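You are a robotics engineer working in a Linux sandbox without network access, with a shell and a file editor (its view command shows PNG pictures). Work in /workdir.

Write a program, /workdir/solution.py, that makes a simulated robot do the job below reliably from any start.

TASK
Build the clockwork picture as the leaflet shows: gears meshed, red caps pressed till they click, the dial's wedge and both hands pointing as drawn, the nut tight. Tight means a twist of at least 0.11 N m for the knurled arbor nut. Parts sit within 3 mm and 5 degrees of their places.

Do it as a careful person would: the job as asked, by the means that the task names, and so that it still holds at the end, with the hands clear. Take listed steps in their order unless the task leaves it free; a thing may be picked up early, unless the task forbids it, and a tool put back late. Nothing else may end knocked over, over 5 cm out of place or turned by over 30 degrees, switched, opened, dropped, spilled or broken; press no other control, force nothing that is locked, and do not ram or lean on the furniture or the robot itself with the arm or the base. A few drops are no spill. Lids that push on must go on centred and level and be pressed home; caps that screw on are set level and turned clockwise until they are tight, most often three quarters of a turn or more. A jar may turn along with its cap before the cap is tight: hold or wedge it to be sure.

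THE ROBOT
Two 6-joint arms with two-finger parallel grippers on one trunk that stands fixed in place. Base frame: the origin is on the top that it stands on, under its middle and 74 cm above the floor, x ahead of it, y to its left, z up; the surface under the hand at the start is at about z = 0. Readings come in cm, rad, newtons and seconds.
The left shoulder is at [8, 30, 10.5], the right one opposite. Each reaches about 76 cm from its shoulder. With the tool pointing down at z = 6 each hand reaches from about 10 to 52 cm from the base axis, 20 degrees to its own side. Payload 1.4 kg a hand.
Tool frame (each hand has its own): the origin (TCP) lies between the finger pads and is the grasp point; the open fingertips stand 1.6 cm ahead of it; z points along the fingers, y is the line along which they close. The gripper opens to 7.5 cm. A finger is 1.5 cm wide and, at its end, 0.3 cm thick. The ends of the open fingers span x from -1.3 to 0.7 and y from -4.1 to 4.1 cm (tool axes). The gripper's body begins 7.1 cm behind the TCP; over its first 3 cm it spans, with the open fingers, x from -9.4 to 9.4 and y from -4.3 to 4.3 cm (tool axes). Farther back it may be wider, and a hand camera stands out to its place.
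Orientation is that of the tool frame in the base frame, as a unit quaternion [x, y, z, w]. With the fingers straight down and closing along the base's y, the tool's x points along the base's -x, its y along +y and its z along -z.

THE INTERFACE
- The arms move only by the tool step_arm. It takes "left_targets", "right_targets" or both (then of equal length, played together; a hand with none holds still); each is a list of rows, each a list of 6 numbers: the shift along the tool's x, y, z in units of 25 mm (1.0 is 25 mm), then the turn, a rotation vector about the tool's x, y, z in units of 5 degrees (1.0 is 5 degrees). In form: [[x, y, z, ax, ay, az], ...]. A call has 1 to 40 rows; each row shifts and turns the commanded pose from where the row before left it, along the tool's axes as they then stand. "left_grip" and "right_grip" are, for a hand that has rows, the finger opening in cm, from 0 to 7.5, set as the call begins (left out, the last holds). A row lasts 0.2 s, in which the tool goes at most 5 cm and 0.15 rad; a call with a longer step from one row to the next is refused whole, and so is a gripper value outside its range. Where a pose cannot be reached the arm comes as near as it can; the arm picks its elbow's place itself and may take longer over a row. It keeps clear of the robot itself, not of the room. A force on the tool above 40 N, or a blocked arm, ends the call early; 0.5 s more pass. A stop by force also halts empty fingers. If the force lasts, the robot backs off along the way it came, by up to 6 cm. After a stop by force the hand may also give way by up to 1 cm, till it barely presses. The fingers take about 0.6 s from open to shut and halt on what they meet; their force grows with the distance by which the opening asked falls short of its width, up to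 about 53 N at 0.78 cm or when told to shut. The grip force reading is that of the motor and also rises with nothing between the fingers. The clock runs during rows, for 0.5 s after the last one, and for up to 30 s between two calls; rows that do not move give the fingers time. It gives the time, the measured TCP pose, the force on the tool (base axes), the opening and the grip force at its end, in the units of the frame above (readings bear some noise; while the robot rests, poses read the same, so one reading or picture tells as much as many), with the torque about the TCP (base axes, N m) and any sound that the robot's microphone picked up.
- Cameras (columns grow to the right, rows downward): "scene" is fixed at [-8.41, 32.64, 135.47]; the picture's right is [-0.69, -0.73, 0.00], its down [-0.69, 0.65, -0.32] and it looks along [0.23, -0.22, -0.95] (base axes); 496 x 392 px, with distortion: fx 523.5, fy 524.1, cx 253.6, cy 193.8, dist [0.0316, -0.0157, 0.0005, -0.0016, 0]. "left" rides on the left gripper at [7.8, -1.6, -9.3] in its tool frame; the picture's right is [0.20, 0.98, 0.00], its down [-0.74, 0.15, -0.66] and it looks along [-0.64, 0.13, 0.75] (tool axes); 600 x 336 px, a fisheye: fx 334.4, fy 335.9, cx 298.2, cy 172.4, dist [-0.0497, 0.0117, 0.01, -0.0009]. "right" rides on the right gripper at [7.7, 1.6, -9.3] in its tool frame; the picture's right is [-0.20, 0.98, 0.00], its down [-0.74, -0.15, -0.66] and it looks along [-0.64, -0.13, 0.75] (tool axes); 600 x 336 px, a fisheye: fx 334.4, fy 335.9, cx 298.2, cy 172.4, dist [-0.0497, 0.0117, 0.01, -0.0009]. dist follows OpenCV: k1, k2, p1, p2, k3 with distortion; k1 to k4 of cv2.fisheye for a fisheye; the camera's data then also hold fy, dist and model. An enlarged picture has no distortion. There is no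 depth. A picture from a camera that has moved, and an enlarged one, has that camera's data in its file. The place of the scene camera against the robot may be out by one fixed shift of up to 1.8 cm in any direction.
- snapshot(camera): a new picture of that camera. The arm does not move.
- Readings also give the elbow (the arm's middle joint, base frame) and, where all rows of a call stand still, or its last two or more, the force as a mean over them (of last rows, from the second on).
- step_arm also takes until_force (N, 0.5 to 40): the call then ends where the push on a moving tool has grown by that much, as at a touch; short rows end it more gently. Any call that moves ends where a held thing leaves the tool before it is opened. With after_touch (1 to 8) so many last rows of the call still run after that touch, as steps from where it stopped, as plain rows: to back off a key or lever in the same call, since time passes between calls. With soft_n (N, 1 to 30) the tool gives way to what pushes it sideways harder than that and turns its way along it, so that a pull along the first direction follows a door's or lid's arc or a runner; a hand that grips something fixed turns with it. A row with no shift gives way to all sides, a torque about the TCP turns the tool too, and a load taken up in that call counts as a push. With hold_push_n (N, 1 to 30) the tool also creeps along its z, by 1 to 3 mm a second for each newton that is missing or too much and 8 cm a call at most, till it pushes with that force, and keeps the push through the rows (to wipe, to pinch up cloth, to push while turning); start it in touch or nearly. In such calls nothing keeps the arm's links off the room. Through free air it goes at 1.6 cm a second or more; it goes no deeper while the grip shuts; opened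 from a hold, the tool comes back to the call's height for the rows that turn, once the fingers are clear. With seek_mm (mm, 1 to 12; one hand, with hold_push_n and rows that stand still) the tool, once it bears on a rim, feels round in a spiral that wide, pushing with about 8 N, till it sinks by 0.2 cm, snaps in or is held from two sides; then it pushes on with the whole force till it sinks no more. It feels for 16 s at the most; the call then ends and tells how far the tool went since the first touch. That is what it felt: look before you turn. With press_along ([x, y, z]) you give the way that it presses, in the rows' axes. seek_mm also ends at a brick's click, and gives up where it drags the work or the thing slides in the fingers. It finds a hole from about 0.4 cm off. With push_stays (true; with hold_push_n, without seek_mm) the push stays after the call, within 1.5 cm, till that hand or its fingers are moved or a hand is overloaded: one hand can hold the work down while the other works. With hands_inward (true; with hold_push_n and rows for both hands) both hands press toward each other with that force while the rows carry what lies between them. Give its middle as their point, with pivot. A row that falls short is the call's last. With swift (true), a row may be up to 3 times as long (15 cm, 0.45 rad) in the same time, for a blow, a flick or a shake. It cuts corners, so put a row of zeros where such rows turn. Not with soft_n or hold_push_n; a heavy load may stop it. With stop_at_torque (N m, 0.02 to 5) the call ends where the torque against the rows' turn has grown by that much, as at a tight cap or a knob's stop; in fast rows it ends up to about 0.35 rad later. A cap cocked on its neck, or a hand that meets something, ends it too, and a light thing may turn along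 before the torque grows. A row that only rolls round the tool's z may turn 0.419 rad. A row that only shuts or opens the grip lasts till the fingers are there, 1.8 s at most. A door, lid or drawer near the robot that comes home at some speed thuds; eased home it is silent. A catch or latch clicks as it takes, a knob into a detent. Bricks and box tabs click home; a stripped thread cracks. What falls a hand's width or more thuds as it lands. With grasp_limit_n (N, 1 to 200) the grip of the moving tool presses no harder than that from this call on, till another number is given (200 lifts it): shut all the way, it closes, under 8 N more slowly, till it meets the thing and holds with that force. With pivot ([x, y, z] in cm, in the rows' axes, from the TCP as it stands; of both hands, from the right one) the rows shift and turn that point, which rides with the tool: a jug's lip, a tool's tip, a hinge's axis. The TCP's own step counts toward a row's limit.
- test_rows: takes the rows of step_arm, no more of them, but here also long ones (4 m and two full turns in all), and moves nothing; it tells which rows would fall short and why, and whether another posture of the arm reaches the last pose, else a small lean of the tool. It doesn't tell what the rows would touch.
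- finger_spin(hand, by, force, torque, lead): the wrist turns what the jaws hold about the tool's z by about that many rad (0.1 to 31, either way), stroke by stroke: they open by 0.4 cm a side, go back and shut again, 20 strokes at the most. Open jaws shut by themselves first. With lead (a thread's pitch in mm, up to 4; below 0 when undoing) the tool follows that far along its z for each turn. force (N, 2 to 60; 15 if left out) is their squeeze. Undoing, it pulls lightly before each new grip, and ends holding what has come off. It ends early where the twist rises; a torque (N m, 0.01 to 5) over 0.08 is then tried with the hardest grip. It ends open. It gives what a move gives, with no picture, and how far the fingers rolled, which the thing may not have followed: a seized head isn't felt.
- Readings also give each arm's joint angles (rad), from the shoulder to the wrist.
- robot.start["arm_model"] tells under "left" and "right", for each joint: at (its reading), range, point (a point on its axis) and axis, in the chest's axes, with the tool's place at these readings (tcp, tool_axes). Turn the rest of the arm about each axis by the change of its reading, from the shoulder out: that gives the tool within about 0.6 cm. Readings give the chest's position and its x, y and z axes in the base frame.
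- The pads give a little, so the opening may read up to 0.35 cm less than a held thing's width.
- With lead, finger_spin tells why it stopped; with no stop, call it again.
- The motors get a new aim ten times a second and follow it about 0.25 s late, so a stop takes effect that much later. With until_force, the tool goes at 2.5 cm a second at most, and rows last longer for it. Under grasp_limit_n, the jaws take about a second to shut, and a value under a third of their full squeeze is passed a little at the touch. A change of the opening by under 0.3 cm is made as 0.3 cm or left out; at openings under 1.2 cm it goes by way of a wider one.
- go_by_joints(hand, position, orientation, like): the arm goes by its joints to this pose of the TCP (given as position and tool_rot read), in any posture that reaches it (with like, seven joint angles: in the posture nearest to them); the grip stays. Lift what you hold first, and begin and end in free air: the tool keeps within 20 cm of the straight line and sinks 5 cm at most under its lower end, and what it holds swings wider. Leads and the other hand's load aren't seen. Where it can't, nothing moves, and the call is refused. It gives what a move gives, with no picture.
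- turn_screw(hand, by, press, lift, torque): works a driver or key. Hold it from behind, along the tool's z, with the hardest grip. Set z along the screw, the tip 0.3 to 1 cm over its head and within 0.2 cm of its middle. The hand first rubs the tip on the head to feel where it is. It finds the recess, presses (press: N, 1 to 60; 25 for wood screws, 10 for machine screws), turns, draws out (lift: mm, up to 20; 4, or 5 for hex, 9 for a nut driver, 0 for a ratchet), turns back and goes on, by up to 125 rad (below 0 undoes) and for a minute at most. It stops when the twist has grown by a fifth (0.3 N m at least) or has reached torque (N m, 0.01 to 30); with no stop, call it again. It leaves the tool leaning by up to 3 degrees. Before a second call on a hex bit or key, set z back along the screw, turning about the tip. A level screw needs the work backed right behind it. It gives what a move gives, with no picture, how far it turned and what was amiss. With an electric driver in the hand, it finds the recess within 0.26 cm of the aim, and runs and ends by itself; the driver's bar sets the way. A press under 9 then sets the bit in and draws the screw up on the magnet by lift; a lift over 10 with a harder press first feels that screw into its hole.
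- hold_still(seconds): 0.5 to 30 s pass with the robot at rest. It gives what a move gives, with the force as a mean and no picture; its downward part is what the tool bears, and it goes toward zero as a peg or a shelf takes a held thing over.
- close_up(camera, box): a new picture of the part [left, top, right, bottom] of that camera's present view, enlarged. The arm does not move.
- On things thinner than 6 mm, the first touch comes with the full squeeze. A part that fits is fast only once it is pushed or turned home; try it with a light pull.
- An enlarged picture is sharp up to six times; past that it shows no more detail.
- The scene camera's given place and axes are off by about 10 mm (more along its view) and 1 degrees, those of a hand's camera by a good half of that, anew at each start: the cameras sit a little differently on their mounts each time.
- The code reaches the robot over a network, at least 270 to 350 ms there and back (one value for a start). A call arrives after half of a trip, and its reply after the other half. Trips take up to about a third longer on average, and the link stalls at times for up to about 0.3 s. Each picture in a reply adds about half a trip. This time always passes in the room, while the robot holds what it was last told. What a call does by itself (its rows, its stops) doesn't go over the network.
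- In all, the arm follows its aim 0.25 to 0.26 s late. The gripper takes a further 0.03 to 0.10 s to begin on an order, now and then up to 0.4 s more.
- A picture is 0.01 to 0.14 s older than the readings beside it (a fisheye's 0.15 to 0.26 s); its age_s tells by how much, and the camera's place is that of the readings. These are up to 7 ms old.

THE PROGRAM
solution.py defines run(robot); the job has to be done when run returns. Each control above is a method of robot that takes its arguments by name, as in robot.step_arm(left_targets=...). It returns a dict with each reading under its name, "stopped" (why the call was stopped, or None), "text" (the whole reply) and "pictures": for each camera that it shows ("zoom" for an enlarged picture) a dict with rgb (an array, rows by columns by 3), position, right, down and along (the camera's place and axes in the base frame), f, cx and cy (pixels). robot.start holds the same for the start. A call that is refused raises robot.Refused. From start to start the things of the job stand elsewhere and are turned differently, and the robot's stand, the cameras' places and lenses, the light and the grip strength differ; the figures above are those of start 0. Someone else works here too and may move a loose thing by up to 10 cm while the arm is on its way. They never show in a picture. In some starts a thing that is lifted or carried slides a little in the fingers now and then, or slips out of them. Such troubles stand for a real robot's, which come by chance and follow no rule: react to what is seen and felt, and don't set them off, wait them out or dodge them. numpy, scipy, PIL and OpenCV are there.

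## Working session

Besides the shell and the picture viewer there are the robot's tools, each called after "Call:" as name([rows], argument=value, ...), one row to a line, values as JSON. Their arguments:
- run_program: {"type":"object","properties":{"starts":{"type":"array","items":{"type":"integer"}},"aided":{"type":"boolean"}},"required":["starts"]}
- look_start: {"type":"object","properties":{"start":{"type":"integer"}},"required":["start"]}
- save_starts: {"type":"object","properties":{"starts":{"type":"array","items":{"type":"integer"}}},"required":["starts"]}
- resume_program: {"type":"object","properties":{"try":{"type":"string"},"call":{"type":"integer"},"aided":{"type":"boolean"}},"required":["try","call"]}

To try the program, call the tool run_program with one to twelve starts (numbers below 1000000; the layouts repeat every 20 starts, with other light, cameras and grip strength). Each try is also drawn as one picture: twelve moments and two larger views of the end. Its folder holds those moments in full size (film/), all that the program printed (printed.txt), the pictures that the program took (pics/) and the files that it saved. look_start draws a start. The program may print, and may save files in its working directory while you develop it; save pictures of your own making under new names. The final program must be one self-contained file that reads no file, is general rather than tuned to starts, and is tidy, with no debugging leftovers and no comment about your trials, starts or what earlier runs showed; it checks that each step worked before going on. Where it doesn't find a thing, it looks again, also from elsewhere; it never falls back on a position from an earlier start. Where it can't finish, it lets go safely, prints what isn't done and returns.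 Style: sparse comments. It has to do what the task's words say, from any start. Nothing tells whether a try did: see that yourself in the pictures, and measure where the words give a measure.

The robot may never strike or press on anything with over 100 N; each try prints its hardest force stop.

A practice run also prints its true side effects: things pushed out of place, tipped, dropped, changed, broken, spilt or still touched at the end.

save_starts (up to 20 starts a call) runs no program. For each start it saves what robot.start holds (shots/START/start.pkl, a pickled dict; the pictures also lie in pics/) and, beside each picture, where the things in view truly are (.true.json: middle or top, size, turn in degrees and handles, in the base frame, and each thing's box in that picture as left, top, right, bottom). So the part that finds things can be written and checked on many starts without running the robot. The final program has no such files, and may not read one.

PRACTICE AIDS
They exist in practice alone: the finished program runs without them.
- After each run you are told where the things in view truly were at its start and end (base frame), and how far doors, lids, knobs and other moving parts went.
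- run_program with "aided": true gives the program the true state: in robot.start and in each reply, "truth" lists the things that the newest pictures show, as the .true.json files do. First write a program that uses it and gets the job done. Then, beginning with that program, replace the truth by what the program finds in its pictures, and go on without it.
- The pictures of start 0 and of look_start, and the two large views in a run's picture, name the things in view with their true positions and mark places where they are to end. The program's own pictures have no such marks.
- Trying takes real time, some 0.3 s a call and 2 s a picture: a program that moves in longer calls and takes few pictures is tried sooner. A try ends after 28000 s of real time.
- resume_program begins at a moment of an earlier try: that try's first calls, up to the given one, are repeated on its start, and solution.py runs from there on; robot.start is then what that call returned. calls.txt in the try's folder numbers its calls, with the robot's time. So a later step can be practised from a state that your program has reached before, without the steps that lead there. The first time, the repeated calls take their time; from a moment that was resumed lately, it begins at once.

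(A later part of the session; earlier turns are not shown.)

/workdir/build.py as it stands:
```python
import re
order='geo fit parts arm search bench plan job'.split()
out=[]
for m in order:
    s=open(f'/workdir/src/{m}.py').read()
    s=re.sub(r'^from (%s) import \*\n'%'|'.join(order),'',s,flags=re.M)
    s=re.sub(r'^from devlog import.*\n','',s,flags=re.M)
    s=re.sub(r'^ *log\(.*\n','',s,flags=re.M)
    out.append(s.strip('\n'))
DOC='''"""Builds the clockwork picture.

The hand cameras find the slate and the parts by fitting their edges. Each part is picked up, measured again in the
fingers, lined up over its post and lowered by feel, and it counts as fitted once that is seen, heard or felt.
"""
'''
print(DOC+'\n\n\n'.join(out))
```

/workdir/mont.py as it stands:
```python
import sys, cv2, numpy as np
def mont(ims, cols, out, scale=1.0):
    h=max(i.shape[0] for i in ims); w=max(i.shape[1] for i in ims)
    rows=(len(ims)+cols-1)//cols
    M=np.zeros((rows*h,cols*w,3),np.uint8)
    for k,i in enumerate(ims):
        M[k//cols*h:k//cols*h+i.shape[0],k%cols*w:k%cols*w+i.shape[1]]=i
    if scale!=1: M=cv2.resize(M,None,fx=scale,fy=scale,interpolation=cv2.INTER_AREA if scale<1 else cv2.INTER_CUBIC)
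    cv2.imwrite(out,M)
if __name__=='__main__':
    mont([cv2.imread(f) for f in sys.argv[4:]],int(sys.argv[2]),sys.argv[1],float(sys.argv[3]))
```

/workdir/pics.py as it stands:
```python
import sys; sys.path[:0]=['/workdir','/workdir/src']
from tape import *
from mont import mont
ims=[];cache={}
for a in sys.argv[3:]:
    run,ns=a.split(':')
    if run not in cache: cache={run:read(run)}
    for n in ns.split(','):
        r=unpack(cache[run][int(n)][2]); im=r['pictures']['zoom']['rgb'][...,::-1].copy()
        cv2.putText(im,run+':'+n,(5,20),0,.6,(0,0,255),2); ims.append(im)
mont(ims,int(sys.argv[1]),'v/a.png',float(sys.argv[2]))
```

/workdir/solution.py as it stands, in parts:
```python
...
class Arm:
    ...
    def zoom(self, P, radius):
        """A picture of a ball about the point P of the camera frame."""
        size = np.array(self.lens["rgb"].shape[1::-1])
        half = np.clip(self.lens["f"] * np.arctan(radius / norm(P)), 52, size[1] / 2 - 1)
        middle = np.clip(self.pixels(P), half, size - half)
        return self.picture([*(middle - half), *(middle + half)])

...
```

```bash
cd /workdir && cp sol_v20.py solution.py; grep -v "   step\|surprise\|learn" runs/038*/log.txt | cut -c1-200 | head -120
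```

```text
3 fingers 0.70 [-0.71 0.41 1.17]
5 slate 0.61 548.44
7 slate 0.73 483.68
9 slate 0.61 505.78
12 fingers 0.81 [-0.12 -0.26 -0.28]
14 slate 0.62 511.90
16 slate 0.61 338.78
18 slate 0.67 441.09
33 scan minute hand [27.32 -19.91 1.20] 0.78 200.48 [27.67 -20.51 1.11] 179.51
34 scan nut [24.95 -8.54 1.20] 0.88 131.51 [24.86 -8.36 0.57] 0.77
39 scan cap [55.50 -31.34 1.20] 0.37 45.63 [54.92 -31.96 0.21] 32.61
40 scan cap [54.00 -32.96 1.20] 0.43 54.04 [53.38 -31.20 3.05] 149.85
43 scan cap [53.93 -33.27 1.20] 0.50 62.63 [53.72 -32.61 1.03] 37.82
45 ===== minute hand
45 choose minute hand [(253, 'l', False), (239, 'r', False)]
47 look minute hand 0.88 169.88 [27.55 -20.65 1.09] [-0.12 -0.15 0.43] 176.73
47 choose minute hand [(263, 'l', False), (241, 'r', False)]
49 look minute hand 0.79 193.58 [27.56 -20.71 1.15] [0.02 -0.06 0.06] 179.13
51 grasp miss [-0.04 -0.04 -0.54] 0.70
51 SETBACK the fingers do not get round the minute hand 
minute hand: the fingers do not get round the minute hand
51 choose minute hand [(316, 'l', False), (310, 'r', False)]
53 look minute hand 0.77 190.15 [27.61 -20.61 1.17] [0.05 0.10 0.02] 179.43
53 choose minute hand [(320, 'l', False), (306, 'r', False)]
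55 look minute hand 0.73 177.81 [27.63 -20.72 1.17] [0.02 -0.10 0.00] 179.76
57 grasp miss [0.03 0.16 -1.92] 0.70
57 SETBACK the fingers do not get round the minute hand 
minute hand: the fingers do not get round the minute hand
57 choose minute hand [(359, 'l', False), (389, 'r', False)]
60 look minute hand 0.73 188.99 [27.21 -21.04 1.47] [-0.42 -0.32 0.30] 179.52
60 choose minute hand [(357, 'l', False), (391, 'r', False)]
62 look minute hand 0.71 183.89 [27.03 -21.09 1.50] [-0.18 -0.05 0.03] 179.55
63 grasp miss [0.09 0.09 0.05] 0.23
66 load minute hand 0.75 157.37 [-0.05 0.00 1.12] d [-0.02 0.00 0.01] [-0.37 -0.39 -0.41] axis [36.40 0.02]
66 halfway 140.56 794 106.67 [23.27 0.02 1.94 -1.19 0.65 0.26]
69 load minute hand 0.80 167.98 [-0.05 0.00 1.12] d [0.00 -0.00 -0.00] [-0.03 0.11 0.01] axis [36.48 0.05]
69 halfway 140.45 795 104.67 [23.27 0.02 1.93 -1.19 0.65 0.26]
73 choose minute hand [(139, 'l', False)]
76 look minute hand 0.80 184.31 [26.83 30.86 1.27] [-1.82 -0.95 -0.21] 90.31
76 choose minute hand [(154, 'l', False)]
78 look minute hand 0.84 126.56 [26.85 30.82 1.09] [0.02 -0.04 -0.19] 90.92
78 choose minute hand [(158, 'l', False)]
80 look minute hand 0.71 105.27 [26.88 30.82 1.18] [0.03 -0.01 0.10] 89.10
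82 grasp miss [0.33 -0.14 -0.53] 1.12
82 SETBACK the fingers do not get round the minute hand 
minute hand: the fingers do not get round the minute hand
82 choose minute hand [(227, 'l', False)]
84 look minute hand 0.72 164.11 [26.90 30.81 1.29] [0.03 -0.01 0.10] 89.05
84 choose minute hand [(201, 'l', False)]
86 look minute hand 0.72 163.21 [26.90 30.71 1.31] [-0.00 -0.10 0.03] 89.38
86 SETBACK the minute hand is not where it was 
minute hand: the minute hand is not where it was
89 scan minute hand [27.03 31.02 1.20] 0.85 200.70 [27.26 30.65 1.09] 88.99
89 choose minute hand [(229, 'l', False)]
91 look minute hand 0.79 182.69 [27.04 30.86 1.28] [-0.07 -0.22 0.18] 89.14
91 choose minute hand [(229, 'l', False)]
93 look minute hand 0.68 153.41 [27.01 30.78 1.34] [-0.03 -0.07 0.06] 86.43
93 SETBACK the minute hand is not where it was 
minute hand: the minute hand is not where it was
96 scan minute hand [27.12 31.01 1.20] 0.86 202.71 [27.27 30.69 1.11] 88.99
96 choose minute hand [(231, 'l', False)]
98 look minute hand 0.80 184.75 [26.84 30.74 1.24] [-0.27 -0.38 0.12] 90.36
98 choose minute hand [(237, 'l', False)]
100 look minute hand 0.73 109.17 [26.86 30.76 1.08] [0.02 0.02 -0.15] 90.19
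102 grasp miss [0.01 -0.18 -0.98] 0.45
102 SETBACK the fingers do not get round the minute hand 
minute hand: the fingers do not get round the minute hand
102 choose minute hand [(326, 'l', False)]
104 look minute hand 0.79 183.38 [26.80 30.44 1.23] [-0.05 -0.31 0.14] 90.13
104 choose minute hand [(313, 'l', False)]
106 look minute hand 0.85 196.82 [26.83 30.46 1.27] [0.03 0.01 0.04] 90.25
108 grasp miss [0.01 -0.13 -0.68] 0.22
108 SETBACK the fingers do not get round the minute hand 
minute hand: the fingers do not get round the minute hand
108 choose minute hand [(382, 'l', False)]
110 look minute hand 0.84 193.99 [27.09 30.55 1.29] [0.26 0.09 0.02] 89.80
110 choose minute hand [(375, 'l', False)]
112 look minute hand 0.76 165.46 [27.09 30.51 1.34] [0.00 -0.04 0.05] 89.76
114 grasp miss [0.08 -0.03 -0.31] 0.29
117 unmoved 0.17 1.74 0.77 116.83 0.43 66.23
117 load minute hand 0.77 116.83 [-0.89 0.01 1.63] d [-0.07 0.01 0.15] [-1.50 0.80 -0.37] axis [56.26 -0.64]
117 halfway 79.12 821 80.75 [22.04 0.02 2.35 0.55 0.09 -0.15]
118 SETBACK the minute hand left the fingers 
minute hand: the minute hand left the fingers
121 scan minute hand [23.00 32.30 1.20] 0.83 191.31 [22.95 32.19 0.24] 1.43
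121 choose minute hand [(107, 'l', False), (27, 'l', True)]
123 look minute hand 0.84 173.69 [22.73 31.91 0.89] [-0.22 -0.27 0.19] 1.39
123 choose minute hand [(100, 'l', False), (26, 'l', True)]
125 look minute hand 0.80 174.38 [22.75 31.90 0.90] [0.02 -0.01 0.01] 1.43
126 grasp miss [-0.03 -0.00 -0.07] 0.29
129 load minute hand 0.92 109.21 [-0.08 -0.00 1.97] d [0.00 -0.00 -0.03] [-0.05 -0.13 0.17] axis [10.14 -0.02]
131 sight 0.90 552.35 0.23
132 load minute hand 0.81 95.90 [-0.08 -0.00 1.97] d [-0.00 0.00 -0.00] [-0.27 -0.11 0.00] axis [10.25 -0.28]
132 off [0.18 0.04 3.27] [1.29 0.00 0.56]
134 sight 0.90 493.51 0.07
135 load minute hand 0.82 97.34 [-0.07 -0.01 1.96] d [0.01 -0.00 -0.01] [0.10 0.15 -0.06] axis [10.09 -0.19]
135 off [-0.03 -0.12 2.23] [-0.05 0.22 0.02]
137 sight 0.91 399.34 0.07
138 load minute hand 0.77 80.70 [-0.07 -0.00 1.95] d [0.01 0.00 -0.02] [-0.03 -0.80 0.35] axis [10.88 -0.15]
138 off [-0.03 -0.03 0.09] [0.69 -0.12 -0.55]
138 PECK minute hand 0 [-0.03 -0.03 0.09] 
141 sight 0.88 401.74 0.12
142 on slate minute hand 0.71 147.61 [9.22 4.29 1.76] [-0.01 -0.02 -0.04] [-0.38 -0.54 -0.23]
144 sight 0.90 484.75 0.15
145 on slate hour hand 0.88 43.27 [9.46 4.17 0.59] [0.13 0.27 -0.31] [0.30 -0.22 0.44]
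146 on slate minute hand 0.74 162.17 [9.27 4.24 1.70] [-0.05 -0.05 -0.05] [0.89 -0.00 -0.39]
The clockwork picture is built.
```

```bash
cd /workdir && grep "^\(4[89]\|5[0-7]\|63\|8[0-2]\|10[0-8]\|11[2-8]\) " runs/038*/log.txt | grep "step\|miss" | cut -c1-170; python pics.py 5 0.5 038:49,55,62,66,76,80,86,93,100,106,112,117
```

```text
48    step right 4 [27.97 -18.99 3.94] F [-0.90 0.10 -0.20] 3.00   t=771
50    step right 7 [27.89 -19.86 2.81] F [-1.40 -1.50 -0.10] 3.00 stopped in row 7 (right hand): touch  t=774
51    step right 2 [27.99 -19.74 2.87] F [-0.20 -0.30 0.40] 3.00   t=775
51 grasp miss [-0.04 -0.04 -0.54] 0.70
52    step right 11 [27.54 -17.44 5.69] F [-1.70 -1.30 0.10] 3.00   t=778
54    step right 4 [27.48 -18.75 4.01] F [0.90 4.60 5.70] 3.00   t=781
56    step right 7 [27.44 -18.98 4.05] F [-0.60 -1.30 0.10] 3.00 stopped in row 3 (right hand): touch  t=783
57    step right 2 [27.49 -18.80 4.04] F [-1.90 -0.20 0.60] 3.00   t=784
57 grasp miss [0.03 0.16 -1.92] 0.70
63    step left 7 [27.37 -20.43 2.78] F [-1.80 3.10 -0.70] 3.00   t=803
63 grasp miss [0.09 0.09 0.05] 0.23
81    step left 9 [27.10 31.70 2.69] F [-0.90 -1.00 -0.50] 2.84 stopped in row 9 (left hand): touch  t=846
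82    step left 2 [27.21 31.83 2.72] F [-1.20 -0.10 0.40] 2.84   t=848
82 grasp miss [0.33 -0.14 -0.53] 1.12
101    step left 9 [27.06 32.06 2.77] F [-0.10 -1.00 -0.80] 3.00 stopped in row 8 (left hand): touch  t=895
102    step left 2 [27.14 32.32 2.78] F [0.40 0.00 -0.30] 3.00   t=896
102 grasp miss [0.01 -0.18 -0.98] 0.45
103    step left 10 [25.46 34.14 4.94] F [0.90 1.90 -0.10] 3.00   t=899
105    step left 4 [26.08 32.53 3.53] F [-0.90 0.30 1.00] 3.00   t=902
107    step left 7 [26.44 31.91 2.68] F [-1.20 -1.50 1.10] 3.00 stopped in row 6 (left hand): touch  t=905
108    step left 2 [26.48 31.95 2.73] F [-0.20 0.60 -0.20] 3.00   t=906
108 grasp miss [0.01 -0.13 -0.68] 0.22
113    step left 7 [26.87 31.05 2.60] F [0.00 -0.10 3.60] 3.00 stopped in row 7 (left hand): touch  t=921
114    step left 2 [26.86 31.06 2.65] F [-0.30 0.10 0.40] 3.00   t=922
114 grasp miss [0.08 -0.03 -0.31] 0.29
115    step left 4 [26.80 31.09 2.82] F [0.13 0.35 2.88] 1.64   t=924
116    step left 4 [26.76 31.37 4.46] F [-1.20 0.00 -0.60] 1.64   t=925
118    step left 23 [27.00 31.13 8.65] F [-1.40 -0.30 -0.50] 0.00 stopped in row 7 (left hand): the held thing left the tool  t=928
```

View /workdir/v/a.png

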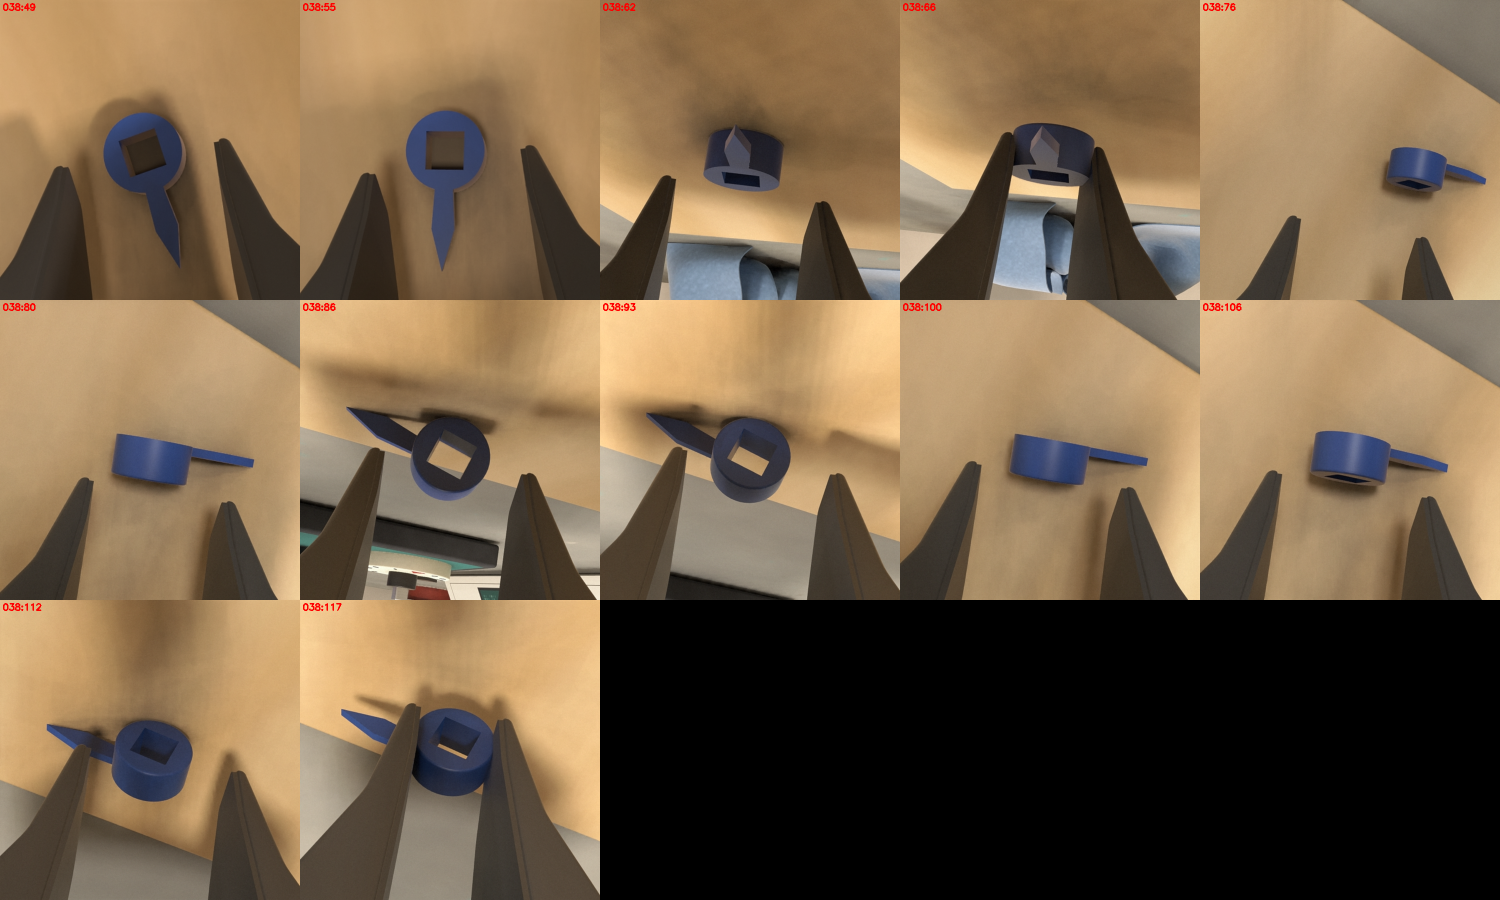

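```bash
cd /workdir && python build.py > solution.py && cp solution.py sol_v21.py && rm -rf src_v21 && cp -r src src_v21 && python lint.py solution.py; awk 'length>120' solution.py; python -c "import solution" && diff sol_v20.py solution.py
```

```text
unused def run
486a487
>     shape.outline(box(0.878, 0.878)[::-1], 0, face=-1, step=0.07, wall=False, trim=0.04)
515c516,517
< KINDS = [*GEARS.values(), CAP, DIAL, HOUR, MINUTE, NUT]
---
> HANDS = HOUR, MINUTE
> KINDS = [*GEARS.values(), CAP, DIAL, *HANDS, NUT]
859c861,862
<     rim = apply(T, [0, 0, kind.height / 2]) + ring(0.38 * kind.width, 24) @ np.eye(2, 3)
---
>     plane = T[:3, :2].T if kind in HANDS else np.eye(2, 3)
>     rim = apply(T, [0, 0, kind.height / 2]) + ring(0.38 * kind.width, 24) @ plane
878a882,884
>     if kind in HANDS:
>         rolled = [R @ rot_z(a * DEG) for R in on_edge for a in (-110, -75, -38, 0, 38, 75, 110)]
>         return [group + [R @ DOWN for R in group] for group in groups[:2]] + [rolled, groups[2]]
904c910
<         found = refine(view, kind, seeds, hidden, 12 if kind is CAP else 4)
---
>         found = refine(view, kind, seeds, hidden, 12 if kind is CAP else 8 if kind in HANDS else 4)
1165c1171,1172
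< RIMS = {CAP: [(0.8, 0), (0.8, 1.1), (0.5, 1.32), (0, 1.4)], NUT: [(0.8, 0), (1.21, 0.3), (1.21, 1.2)]}
---
> RIMS = {CAP: [(0.8, 0), (0.8, 1.1), (0.5, 1.32), (0, 1.4)], NUT: [(0.8, 0), (1.21, 0.3), (1.21, 1.2)],
>         **dict.fromkeys(HANDS, [(0.9, 0), (0.9, 0.9)])}
1237a1245,1246
>         anyhow = part.tilt > 45 * DEG if kind in HANDS else kind in RIMS
>         blade_up = kind in HANDS and part.tilt > 135 * DEG
1240c1249
<             for lean in (np.arange(-180, 180, 10) if kind in RIMS else np.arange(-30, 31, 10)) * DEG:
---
>             for lean in (np.arange(-180, 180, 10) if anyhow else np.arange(-30, 31, 10)) * DEG:
1245a1255,1256
>                 if blade_up and (abs(R[1, 1]) > 0.2 or R[1, 2] > 0.1):
>                     continue
1247c1258
<                     middle = UP * (0.6 if kind is CAP else 0.75)
---
>                     middle = UP * (0.6 if kind is CAP else -0.1 if blade_up else 0.75)
1253c1264
<                 blade = (4 * (1 - R[1, 0]) + 6 * R[1, 1] ** 2) * (kind in (HOUR, MINUTE))
---
>                 blade = (4 * (1 - R[1, 0]) + 6 * R[1, 1] ** 2) * (kind in HANDS)
1255c1266
<                 unturned = kind is NUT and abs(lean) > 145 * DEG
---
>                 unturned = kind is not CAP and abs(lean) > 145 * DEG
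1349c1360
<             elif abs(tilt - 90) < (24 if kind is CAP else 14):
---
>             elif abs(tilt - 90) < (24 if kind is CAP else 14) and not (kind in HANDS and rest[2, 1] < -0.5):
1353c1364,1365
<                 cost, again = 200, level @ rot([0, 40 * DEG, 0])
---
>                 way = -np.sign(rest[:, 1] @ level[:, 0]) if kind in HANDS else 1
>                 cost, again = 200, level @ rot([0, 40 * DEG * way, 0])
1397c1409
<         if found.score < 0.7 or afresh and kind is CAP:
---
>         if found.score < 0.7 or afresh and kind in (CAP, *HANDS):
1824c1836
<         for part in [p for p in bench.fitted if p.kind in (HOUR, MINUTE)]:
---
>         for part in [p for p in bench.fitted if p.kind in HANDS]:
```

Call:
run_program(starts=[9044,9045,9046,9047,9048], aided=false)

```text
start 9044: the program ran to its end; ended at 1168 s after 599 calls; force stops 0; side effects: none; picture: runs/039_start9044/film.png
truly, at the start (base frame, cm): painted slate with axles middle [29.6, 10.4, 2.6], turned -97.0 degrees; brass gear wheel middle [35.3, 44.9, 1.4], turned 29.0 degrees; copper gear wheel middle [29.1, 31.5, 1.4], turned -104.0 degrees; black gear wheel middle [37.8, 35.4, 1.4], turned 180.0 degrees; blue gear wheel middle [25.8, 40.6, 1.4], turned 4.0 degrees; clock dial middle [38.7, -30.9, 0.9], turned 27.0 degrees; black hour hand middle [26.7, -22.2, 1.1], turned -1.0 degrees; blue minute hand middle [19.0, -20.3, 1.1], turned 170.0 degrees; red axle cap middle [25.6, -29.6, 1.3], turned -102.0 degrees; red axle cap middle [28.0, -8.3, 1.3], turned 126.0 degrees; red axle cap middle [19.2, -33.8, 0.7], turned -21.0 degrees; red axle cap middle [16.8, -10.3, 0.7], turned -84.0 degrees; red axle cap middle [30.8, -18.0, 1.3],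 turned -17.0 degrees; knurled arbor nut middle [37.6, -10.3, 1.2], turned -158.0 degrees; gear wheel board middle [29.5, 39.5, 0.3], turned -90.0 degrees; clock parts board middle [28.5, -19.0, 0.3], turned -93.0 degrees
truly, at the end (base frame, cm): painted slate with axles middle [29.6, 10.4, 2.6], turned -97.0 degrees; brass gear wheel middle [29.5, 19.5, 2.5], turned -31.0 degrees; silver gear wheel middle [26.1, 15.7, 2.5], turned -59.0 degrees; copper gear wheel middle [28.6, 11.9, 2.5], turned -146.0 degrees; black gear wheel middle [29.6, 7.8, 2.5], turned 31.0 degrees; blue gear wheel middle [26.7, 5.3, 2.5], turned -83.0 degrees; clock dial middle [32.9, 0.8, 2.0], turned -97.0 degrees; black hour hand middle [32.8, 0.1, 2.9], turned 173.0 degrees; blue minute hand middle [32.9, 1.7, 3.8], turned -7.0 degrees; red axle cap middle [29.6, 7.8, 4.0], turned 68.0 degrees; red axle cap middle [29.5, 19.5, 4.0], turned 82.0 degrees; red axle cap middle [26.7, 5.3, 4.0], turned 174.0 degrees; red axle cap middle [28.6, 11.9, 4.0], turned -45.0 degrees; red axle cap middle [26.1, 15.7, 4.0], turned 61.0 degrees; knurled arbor nut middle [32.8, 0.8, 4.9], turned 169.0 degrees; gear wheel board middle [29.5, 39.5, 0.3], turned -90.0 degrees
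cap: the cap does not go on
The clockwork picture is built.

start 9045: the program ran to its end; ended at 878 s after 468 calls; force stops 0; side effects: none; picture: runs/039_start9045/film.png
truly, at the start (base frame, cm): painted slate with axles middle [26.6, 0.8, 2.6], turned -173.0 degrees; brass gear wheel middle [45.5, 41.6, 1.2], turned -142.0 degrees; silver gear wheel middle [21.4, 38.2, 0.8], turned 74.0 degrees; copper gear wheel middle [31.4, 21.6, 1.3], turned 15.0 degrees; black gear wheel middle [36.1, 47.7, 1.2], turned -34.0 degrees; blue gear wheel middle [29.5, 34.0, 1.4], turned -178.0 degrees; clock dial middle [35.9, -16.1, 1.1], turned 59.0 degrees; black hour hand middle [28.7, -28.6, 1.1], turned 165.0 degrees; blue minute hand middle [39.7, -24.3, 1.1], turned 49.0 degrees; red axle cap middle [24.3, -16.1, 1.0], turned -141.0 degrees; red axle cap middle [44.8, -24.3, 0.7], turned -106.0 degrees; red axle cap middle [40.2, -35.3, 1.3], turned 55.0 degrees; red axle cap middle [45.2, -14.4, 0.7], turned -97.0 degrees; red axle cap middle [36.7, -40.8, 0.8], turned -13.0 degrees; knurled arbor nut middle [33.0, -32.9, 1.2], turned -144.0 degrees; gear wheel board middle [34.5, 34.5, 0.3], turned -90.0 degrees
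truly, at the end (base frame, cm): painted slate with axles middle [26.6, 0.8, 2.6], turned -173.0 degrees; brass gear wheel middle [35.4, 3.1, 2.5], turned 171.0 degrees; silver gear wheel middle [30.9, 5.5, 2.5], turned -48.0 degrees; copper gear wheel middle [27.7, 2.2, 2.5], turned 40.0 degrees; black gear wheel middle [24.0, 0.2, 2.5], turned -123.0 degrees; blue gear wheel middle [20.9, 2.4, 2.5], turned 106.0 degrees; clock dial middle [18.0, -4.6, 2.0], turned -173.0 degrees; black hour hand middle [17.3, -4.7, 2.9], turned 97.0 degrees; blue minute hand middle [18.9, -4.5, 3.8], turned -83.0 degrees; red axle cap middle [30.8, 5.5, 4.0], turned -40.0 degrees; red axle cap middle [27.7, 2.1, 4.0], turned -144.0 degrees; red axle cap middle [24.0, 0.2, 4.0], turned -165.0 degrees; red axle cap middle [35.4, 3.1, 4.0], turned -68.0 degrees; red axle cap middle [20.9, 2.4, 4.0], turned -33.0 degrees; knurled arbor nut middle [18.0, -4.6, 4.9], turned -89.0 degrees; gear wheel board middle [34.5, 34.5, 0.3], turned -90.0 degrees
The clockwork picture is built.

start 9046: the program ran to its end; ended at 1049 s after 569 calls; force stops 0; side effects: none; picture: runs/039_start9046/film.png
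truly, at the start (base frame, cm): painted slate with axles middle [21.5, 5.0, 2.6], turned 2.0 degrees; brass gear wheel middle [34.6, 47.0, 1.3], turned 29.0 degrees; silver gear wheel middle [20.6, 35.6, 1.4], turned -81.0 degrees; copper gear wheel middle [28.1, 34.4, 1.4], turned -105.0 degrees; black gear wheel middle [19.9, 22.8, 1.3], turned -4.0 degrees; blue gear wheel middle [21.8, 43.3, 1.4], turned 158.0 degrees; clock dial middle [28.2, -20.4, 1.1], turned 104.0 degrees; black hour hand middle [19.5, -29.2, 1.1], turned -76.0 degrees; blue minute hand middle [21.4, -12.1, 1.1], turned -75.0 degrees; red axle cap middle [20.0, -18.4, 1.3], turned 102.0 degrees; red axle cap middle [33.4, -33.8, 1.3], turned 126.0 degrees; red axle cap middle [13.1, -20.3, 0.7], turned -81.0 degrees; red axle cap middle [34.6, -23.9, 1.3], turned -170.0 degrees; red axle cap middle [25.0, -27.8, 1.3], turned 172.0 degrees; knurled arbor nut middle [17.5, -33.6, 1.2], turned 143.0 degrees; clockwork leaflet middle [48.6, -7.1, 13.3], turned -91.0 degrees
truly, at the end (base frame, cm): painted slate with axles middle [21.5, 5.0, 2.6], turned 2.0 degrees; brass gear wheel middle [12.5, 3.4, 2.5], turned -47.0 degrees; silver gear wheel middle [16.9, 0.7, 2.5], turned -111.0 degrees; copper gear wheel middle [20.3, 3.7, 2.5], turned 174.0 degrees; black gear wheel middle [24.2, 5.3, 2.5], turned 21.0 degrees; blue gear wheel middle [27.1, 3.0, 2.5], turned 42.0 degrees; clock dial middle [30.6, 9.7, 2.0], turned 2.0 degrees; black hour hand middle [31.2, 9.7, 2.9], turned -88.0 degrees; blue minute hand middle [29.6, 9.7, 3.8], turned 92.0 degrees; red axle cap middle [12.6, 3.4, 4.0], turned -135.0 degrees; red axle cap middle [24.2, 5.3, 4.0], turned -98.0 degrees; red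 axle cap middle [27.1, 2.9, 4.0], turned -54.0 degrees; red axle cap middle [20.2, 3.7, 4.0], turned 167.0 degrees; red axle cap middle [16.9, 0.7, 4.0], turned -109.0 degrees; knurled arbor nut middle [30.5, 9.7, 4.9], turned -77.0 degrees; gear wheel board middle [25.7, 36.9, 0.3], turned -81.0 degrees
blue gear: the blue gear left the fingers
hour hand: the hour hand cannot be seated as it is held
The clockwork picture is built.

start 9047: the program ran to its end; ended at 1137 s after 586 calls; force stops 0; side effects: none; picture: runs/039_start9047/film.png
truly, at the start (base frame, cm): painted slate with axles middle [34.8, 16.2, 2.6], turned -90.0 degrees; brass gear wheel middle [41.0, 52.3, 1.4], turned -176.0 degrees; silver gear wheel middle [21.5, 46.4, 0.8], turned -86.0 degrees; copper gear wheel middle [43.7, 36.0, 1.4], turned -91.0 degrees; black gear wheel middle [28.4, 56.8, 1.4], turned -111.0 degrees; blue gear wheel middle [29.0, 47.9, 1.4], turned 39.0 degrees; clock dial middle [23.8, -25.9, 0.9], turned -106.0 degrees; black hour hand middle [24.1, -10.4, 0.8], turned 148.0 degrees; blue minute hand middle [45.9, -12.6, 0.5], turned -89.0 degrees; red axle cap middle [35.8, -27.9, 0.9], turned -110.0 degrees; red axle cap middle [40.1, -17.2, 1.3], turned -108.0 degrees; red axle cap middle [43.3, -26.7, 1.3], turned -160.0 degrees; red axle cap middle [23.9, -16.7, 0.7], turned 47.0 degrees; red axle cap middle [36.4, -19.5, 1.3], turned 117.0 degrees; knurled arbor nut middle [26.0, -5.8, 1.2], turned 76.0 degrees; gear wheel board middle [34.5, 44.5, 0.3], turned -90.0 degrees
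truly, at the end (base frame, cm): painted slate with axles middle [34.9, 16.2, 2.6], turned -90.0 degrees; brass gear wheel middle [33.6, 25.2, 2.5], turned 90.0 degrees; silver gear wheel middle [30.7, 20.9, 2.5], turned -113.0 degrees; copper gear wheel middle [33.6, 17.5, 2.5], turned 162.0 degrees; black gear wheel middle [35.1, 13.5, 2.5], turned 180.0 degrees; blue gear wheel middle [32.6, 10.7, 2.5], turned -27.0 degrees; clock dial middle [39.3, 7.0, 2.0], turned -90.0 degrees; black hour hand middle [39.3, 6.3, 2.9], turned -180.0 degrees; blue minute hand middle [39.3, 8.0, 3.8], turned 0.0 degrees; red axle cap middle [32.6, 10.7, 4.0], turned -48.0 degrees; red axle cap middle [33.6, 25.2, 4.0], turned 36.0 degrees; red axle cap middle [35.1, 13.5, 4.0], turned -124.0 degrees; red axle cap middle [30.7, 20.9, 4.0], turned -144.0 degrees; red axle cap middle [33.6, 17.5, 4.0], turned -118.0 degrees; knurled arbor nut middle [39.2, 7.0, 4.9], turned 133.0 degrees; napkin middle [30.0, -40.3, 2.0], its own corners [[29.1, -31.5, 0.1], [27.7, -38.5, 0.6], [29.0, -50.7, 0.1], [38.1, -34.4, 0.1]], 24% lying open
silver gear: the silver gear left the fingers
nut: the nut left the fingers
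The clockwork picture is built.

start 9048: the program ran to its end; ended at 950 s after 501 calls; force stops 0; side effects: none; picture: runs/039_start9048/film.png
truly, at the start (base frame, cm): painted slate with axles middle [34.5, 5.0, 2.6], turned -90.0 degrees; brass gear wheel middle [43.2, 42.0, 1.4], turned 177.0 degrees; silver gear wheel middle [26.3, 35.5, 1.4], turned -19.0 degrees; copper gear wheel middle [42.7, 24.8, 1.4], turned 148.0 degrees; black gear wheel middle [23.8, 29.0, 1.1], turned -124.0 degrees; blue gear wheel middle [24.1, 43.0, 1.2], turned 121.0 degrees; clock dial middle [42.7, -24.4, 1.1], turned -58.0 degrees; black hour hand middle [27.9, -16.5, 1.1], turned 4.0 degrees; blue minute hand middle [35.5, -30.2, 1.1], turned -166.0 degrees; red axle cap middle [45.3, -11.0, 0.7], turned 158.0 degrees; red axle cap middle [36.6, -36.8, 1.3], turned 4.0 degrees; red axle cap middle [30.0, -31.6, 1.3], turned 82.0 degrees; red axle cap middle [31.7, -21.2, 1.3], turned -152.0 degrees; red axle cap middle [35.2, -16.1, 1.3], turned -68.0 degrees; knurled arbor nut middle [28.0, -38.3, 1.2], turned -117.0 degrees; clock parts board middle [33.9, -27.3, 0.3], turned -86.0 degrees
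truly, at the end (base frame, cm): painted slate with axles middle [34.5, 5.0, 2.6], turned -90.0 degrees; brass gear wheel middle [33.3, 14.0, 2.5], turned 156.0 degrees; silver gear wheel middle [30.4, 9.8, 2.5], turned -145.0 degrees; copper gear wheel middle [33.2, 6.3, 2.5], turned -177.0 degrees; black gear wheel middle [34.8, 2.3, 2.5], turned -111.0 degrees; blue gear wheel middle [32.2, -0.4, 2.5], turned 70.0 degrees; clock dial middle [38.8, -4.2, 2.0], turned -90.0 degrees; black hour hand middle [38.8, -4.9, 2.9], turned 180.0 degrees; blue minute hand middle [38.8, -3.2, 3.8], turned -1.0 degrees; red axle cap middle [33.3, 14.0, 4.0], turned 175.0 degrees; red axle cap middle [32.2, -0.4, 4.0], turned 129.0 degrees; red axle cap middle [34.7, 2.4, 4.0], turned 93.0 degrees; red axle cap middle [30.4, 9.8, 4.0], turned 56.0 degrees; red axle cap middle [33.3, 6.3, 4.0], turned -76.0 degrees; knurled arbor nut middle [38.8, -4.2, 4.9], turned 124.0 degrees; gear wheel board middle [34.5, 34.5, 0.3], turned -90.0 degrees
cap: the cap is not where it was
The clockwork picture is built.
```

Call:
run_program(starts=[9049,9050,9051], aided=false)

```text
start 9049: the program ran to its end; ended at 1218 s after 683 calls; force stops 0; side effects: none; picture: runs/040_start9049/film.png
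truly, at the start (base frame, cm): painted slate with axles middle [31.5, 6.5, 2.6], turned -175.0 degrees; brass gear wheel middle [41.1, 41.4, 1.4], turned -123.0 degrees; silver gear wheel middle [29.3, 34.0, 1.4], turned -90.0 degrees; copper gear wheel middle [35.6, 26.1, 1.4], turned 167.0 degrees; black gear wheel middle [29.0, 46.5, 1.4], turned -47.0 degrees; blue gear wheel middle [12.6, 40.6, 0.8], turned -3.0 degrees; clock dial middle [30.3, -17.2, 1.1], turned 81.0 degrees; black hour hand middle [36.2, -27.9, 1.1], turned -35.0 degrees; blue minute hand middle [42.9, -27.0, 1.1], turned -119.0 degrees; red axle cap middle [39.1, -22.7, 1.3], turned -131.0 degrees; red axle cap middle [36.9, -10.8, 0.7], turned 175.0 degrees; red axle cap middle [35.7, -37.8, 1.3], turned 144.0 degrees; red axle cap middle [44.6, -12.8, 1.0], turned 172.0 degrees; red axle cap middle [40.8, -15.1, 1.3], turned -20.0 degrees; knurled arbor nut middle [30.9, -30.8, 1.2], turned 69.0 degrees; gear wheel board middle [34.5, 34.5, 0.3], turned -90.0 degrees
truly, at the end (base frame, cm): painted slate with axles middle [23.7, 9.3, 2.6], turned -170.0 degrees; brass gear wheel middle [32.4, 12.0, 2.5], turned 124.0 degrees; silver gear wheel middle [27.7, 14.1, 2.5], turned -134.0 degrees; copper gear wheel middle [24.8, 10.7, 2.5], turned 121.0 degrees; black gear wheel middle [21.1, 8.6, 2.5], turned -82.0 degrees; blue gear wheel middle [17.9, 10.6, 2.5], turned -157.0 degrees; clock dial middle [15.4, 3.5, 2.0], turned -170.0 degrees; black hour hand middle [14.6, 3.3, 2.9], turned 99.0 degrees; blue minute hand middle [16.3, 3.6, 3.8], turned -80.0 degrees; red axle cap middle [24.8, 10.7, 4.0], turned -28.0 degrees; red axle cap middle [32.3, 12.0, 4.0], turned 73.0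 degrees; red axle cap middle [17.9, 10.6, 4.0], turned -120.0 degrees; red axle cap middle [21.1, 8.6, 4.0], turned -157.0 degrees; red axle cap middle [27.7, 14.2, 4.0], turned -17.0 degrees; knurled arbor nut middle [15.3, 3.5, 4.9], turned 121.0 degrees; gear wheel board middle [34.5, 34.5, 0.3], turned -90.0 degrees
The clockwork picture is built.

start 9050: the program ran to its end; ended at 1101 s after 564 calls; force stops 0; side effects: none; picture: runs/040_start9050/film.png
truly, at the start (base frame, cm): painted slate with axles middle [31.4, 12.8, 2.6], turned 6.0 degrees; brass gear wheel middle [39.2, 47.3, 1.4], turned -92.0 degrees; silver gear wheel middle [30.3, 39.4, 1.4], turned -48.0 degrees; copper gear wheel middle [39.2, 30.2, 1.4], turned -92.0 degrees; black gear wheel middle [41.1, 39.6, 1.4], turned -9.0 degrees; blue gear wheel middle [13.1, 43.9, 0.8], turned -87.0 degrees; clock dial middle [36.2, -11.2, 1.1], turned 99.0 degrees; black hour hand middle [28.0, -15.7, 1.1], turned 110.0 degrees; blue minute hand middle [26.3, -6.9, 1.0], turned 178.0 degrees; red axle cap middle [29.8, -27.8, 1.3], turned -172.0 degrees; red axle cap middle [47.1, -18.7, 0.8], turned -63.0 degrees; red axle cap middle [23.7, -15.8, 0.7], turned -72.0 degrees; red axle cap middle [25.6, -12.0, 1.3], turned 154.0 degrees; red axle cap middle [25.5, -28.0, 1.3], turned 130.0 degrees; knurled arbor nut middle [32.0, -32.5, 1.0], turned 157.0 degrees; clock parts board middle [34.5, -19.5, 0.3], turned -90.0 degrees
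truly, at the end (base frame, cm): painted slate with axles middle [31.4, 12.8, 2.6], turned 6.0 degrees; brass gear wheel middle [22.6, 10.7, 2.5], turned -158.0 degrees; silver gear wheel middle [27.1, 8.2, 2.5], turned -110.0 degrees; copper gear wheel middle [30.2, 11.4, 2.5], turned -141.0 degrees; black gear wheel middle [34.0, 13.3, 2.5], turned -14.0 degrees; blue gear wheel middle [37.1, 11.1, 2.5], turned -123.0 degrees; clock dial middle [40.1, 18.0, 2.0], turned 6.0 degrees; black hour hand middle [40.8, 18.1, 2.9], turned -84.0 degrees; blue minute hand middle [39.2, 17.9, 3.8], turned 97.0 degrees; red axle cap middle [30.2, 11.4, 4.0], turned -81.0 degrees; red axle cap middle [37.1, 11.1, 4.0], turned 35.0 degrees; red axle cap middle [27.1, 8.2, 4.0], turned 127.0 degrees; red axle cap middle [22.6, 10.7, 4.0], turned -67.0 degrees; red axle cap middle [34.0, 13.3, 4.0], turned -84.0 degrees; knurled arbor nut middle [40.1, 18.0, 4.9], turned -146.0 degrees; napkin middle [30.0, -45.3, 2.0], its own corners [[29.1, -36.5, 0.1], [27.7, -43.5, 0.6], [29.0, -55.7, 0.1], [38.1, -39.4, 0.1]], 24% lying open
The clockwork picture is built.

start 9051: the program ran to its end; ended at 893 s after 485 calls; force stops 0; side effects: none; picture: runs/040_start9051/film.png
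truly, at the start (base frame, cm): painted slate with axles middle [34.5, 5.0, 2.6], turned -90.0 degrees; brass gear wheel middle [43.2, 43.9, 1.4], turned -63.0 degrees; silver gear wheel middle [32.3, 38.2, 1.4], turned 20.0 degrees; copper gear wheel middle [27.5, 25.6, 1.4], turned 139.0 degrees; black gear wheel middle [27.5, 48.2, 1.1], turned -138.0 degrees; blue gear wheel middle [16.6, 39.9, 0.8], turned 115.0 degrees; clock dial middle [33.7, -17.2, 1.1], turned 28.0 degrees; black hour hand middle [33.4, -25.8, 1.1], turned 143.0 degrees; blue minute hand middle [24.2, -17.2, 0.9], turned -166.0 degrees; red axle cap middle [27.1, -11.0, 0.7], turned -54.0 degrees; red axle cap middle [26.6, -27.3, 1.3], turned -73.0 degrees; red axle cap middle [25.9, -29.8, 1.3], turned -131.0 degrees; red axle cap middle [38.4, -31.2, 1.3], turned -139.0 degrees; red axle cap middle [26.3, -37.2, 1.3], turned 97.0 degrees; knurled arbor nut middle [32.8, -32.4, 1.2], turned -26.0 degrees; clock parts board middle [34.8, -26.8, 0.3], turned -86.0 degrees
truly, at the end (base frame, cm): painted slate with axles middle [34.5, 5.0, 2.6], turned -90.0 degrees; brass gear wheel middle [33.3, 14.0, 2.5], turned -73.0 degrees; silver gear wheel middle [30.4, 9.8, 2.5], turned -25.0 degrees; copper gear wheel middle [33.3, 6.3, 2.5], turned 103.0 degrees; black gear wheel middle [34.8, 2.4, 2.5], turned 70.0 degrees; blue gear wheel middle [32.2, -0.4, 2.5], turned 95.0 degrees; clock dial middle [38.9, -4.2, 2.0], turned -90.0 degrees; black hour hand middle [38.8, -4.9, 2.9], turned 180.0 degrees; blue minute hand middle [38.8, -3.2, 3.8], turned -1.0 degrees; red axle cap middle [33.3, 14.0, 4.0], turned -85.0 degrees; red axle cap middle [30.4, 9.8, 4.0], turned 51.0 degrees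; red axle cap middle [33.3, 6.3, 4.0], turned -13.0 degrees; red axle cap middle [34.7, 2.4, 4.0], turned -20.0 degrees; red axle cap middle [32.2, -0.4, 4.0], turned 160.0 degrees; knurled arbor nut middle [38.8, -4.2, 4.9], turned 9.0 degrees; gear wheel board middle [34.5, 34.5, 0.3], turned -90.0 degrees
The clockwork picture is built.
```

```bash
cd /workdir && cmp solution.py sol_v21.py && echo same && timeout 40 python - <<'E'
import cv2,glob,numpy as np
a=cv2.imread('runs/036_start9042/film.png')[600:]
b=cv2.imread('runs/040_start9049/film.png')[:600]
F=sorted(glob.glob('runs/036_start9042/pics/*zoom.png'),key=lambda f:int(f.split('/')[-1].split('_')[0]))
c=[cv2.imread(f) for f in (F[-3],F[-5])]
c=np.hstack([cv2.resize(i,(640,int(640*i.shape[0]/i.shape[1])))[:400] for i in c]) if c[0].shape==c[1].shape else cv2.resize(c[0],(1280,int(1280*c[0].shape[0]/c[0].shape[1])))
cv2.imwrite('v/last.png',np.vstack([a,c,b]))
E
cat runs/036_start9042/printed.txt runs/036_start9043/printed.txt
```

```text
same
The clockwork picture is built.
The clockwork picture is built.
```

View /workdir/v/last.png

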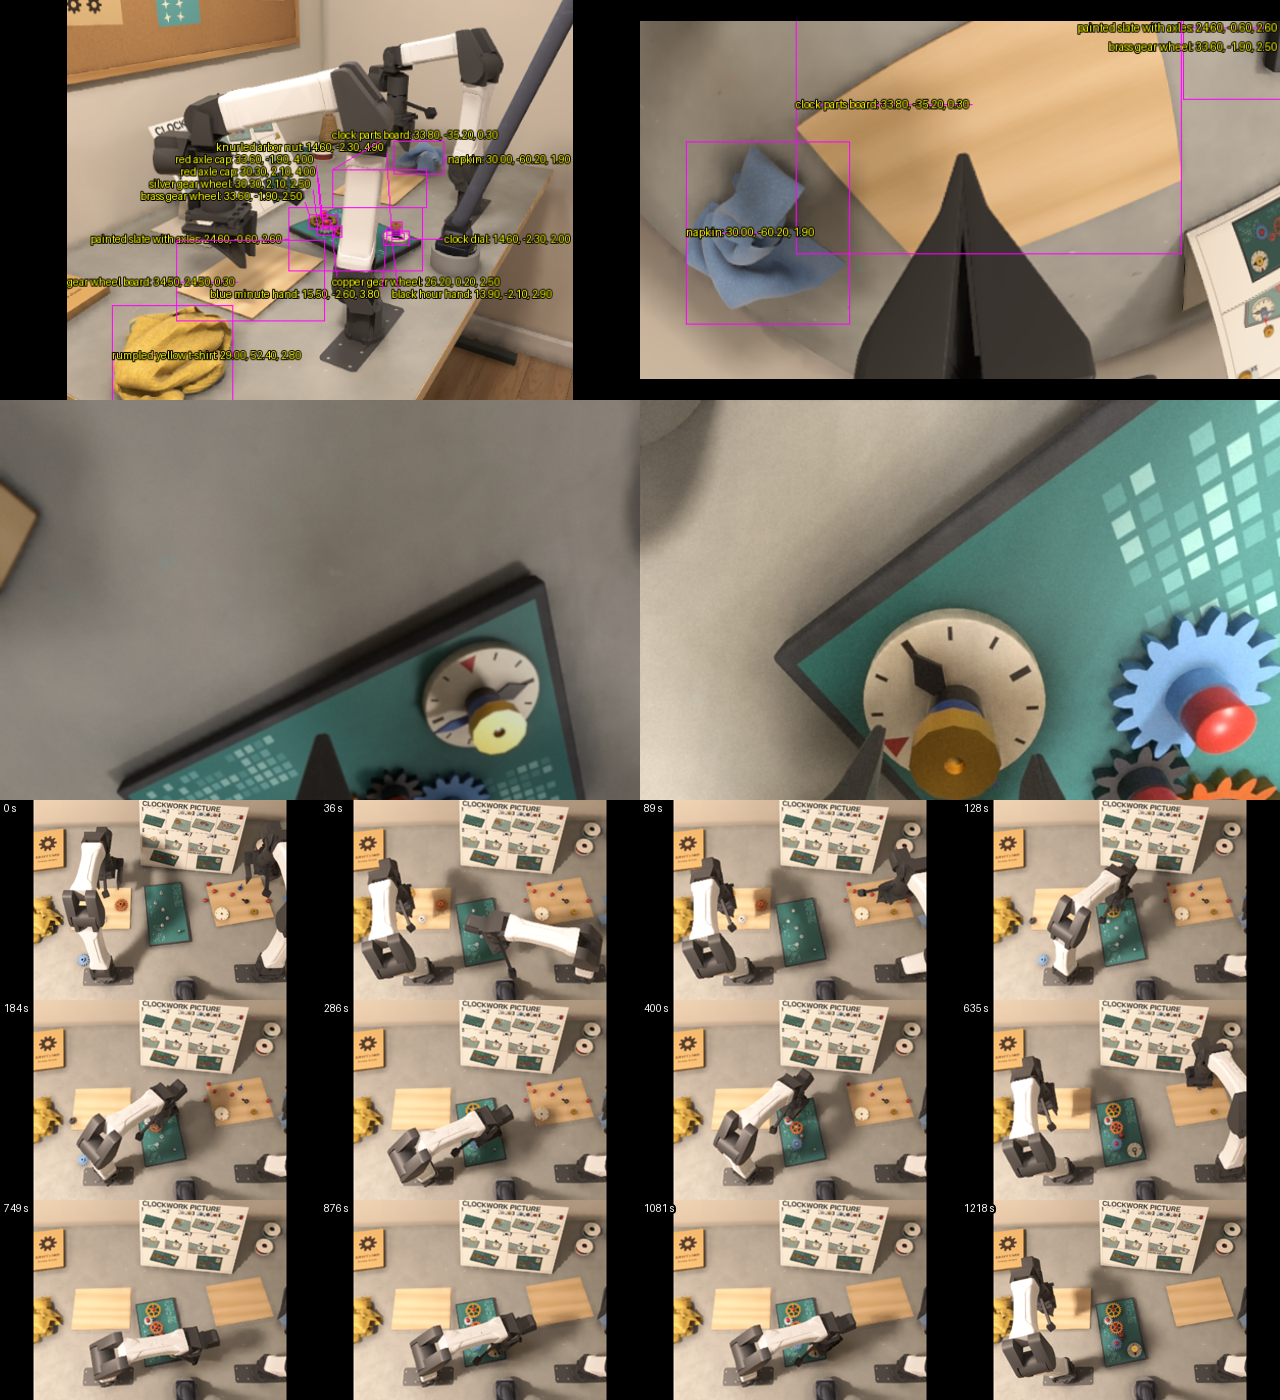

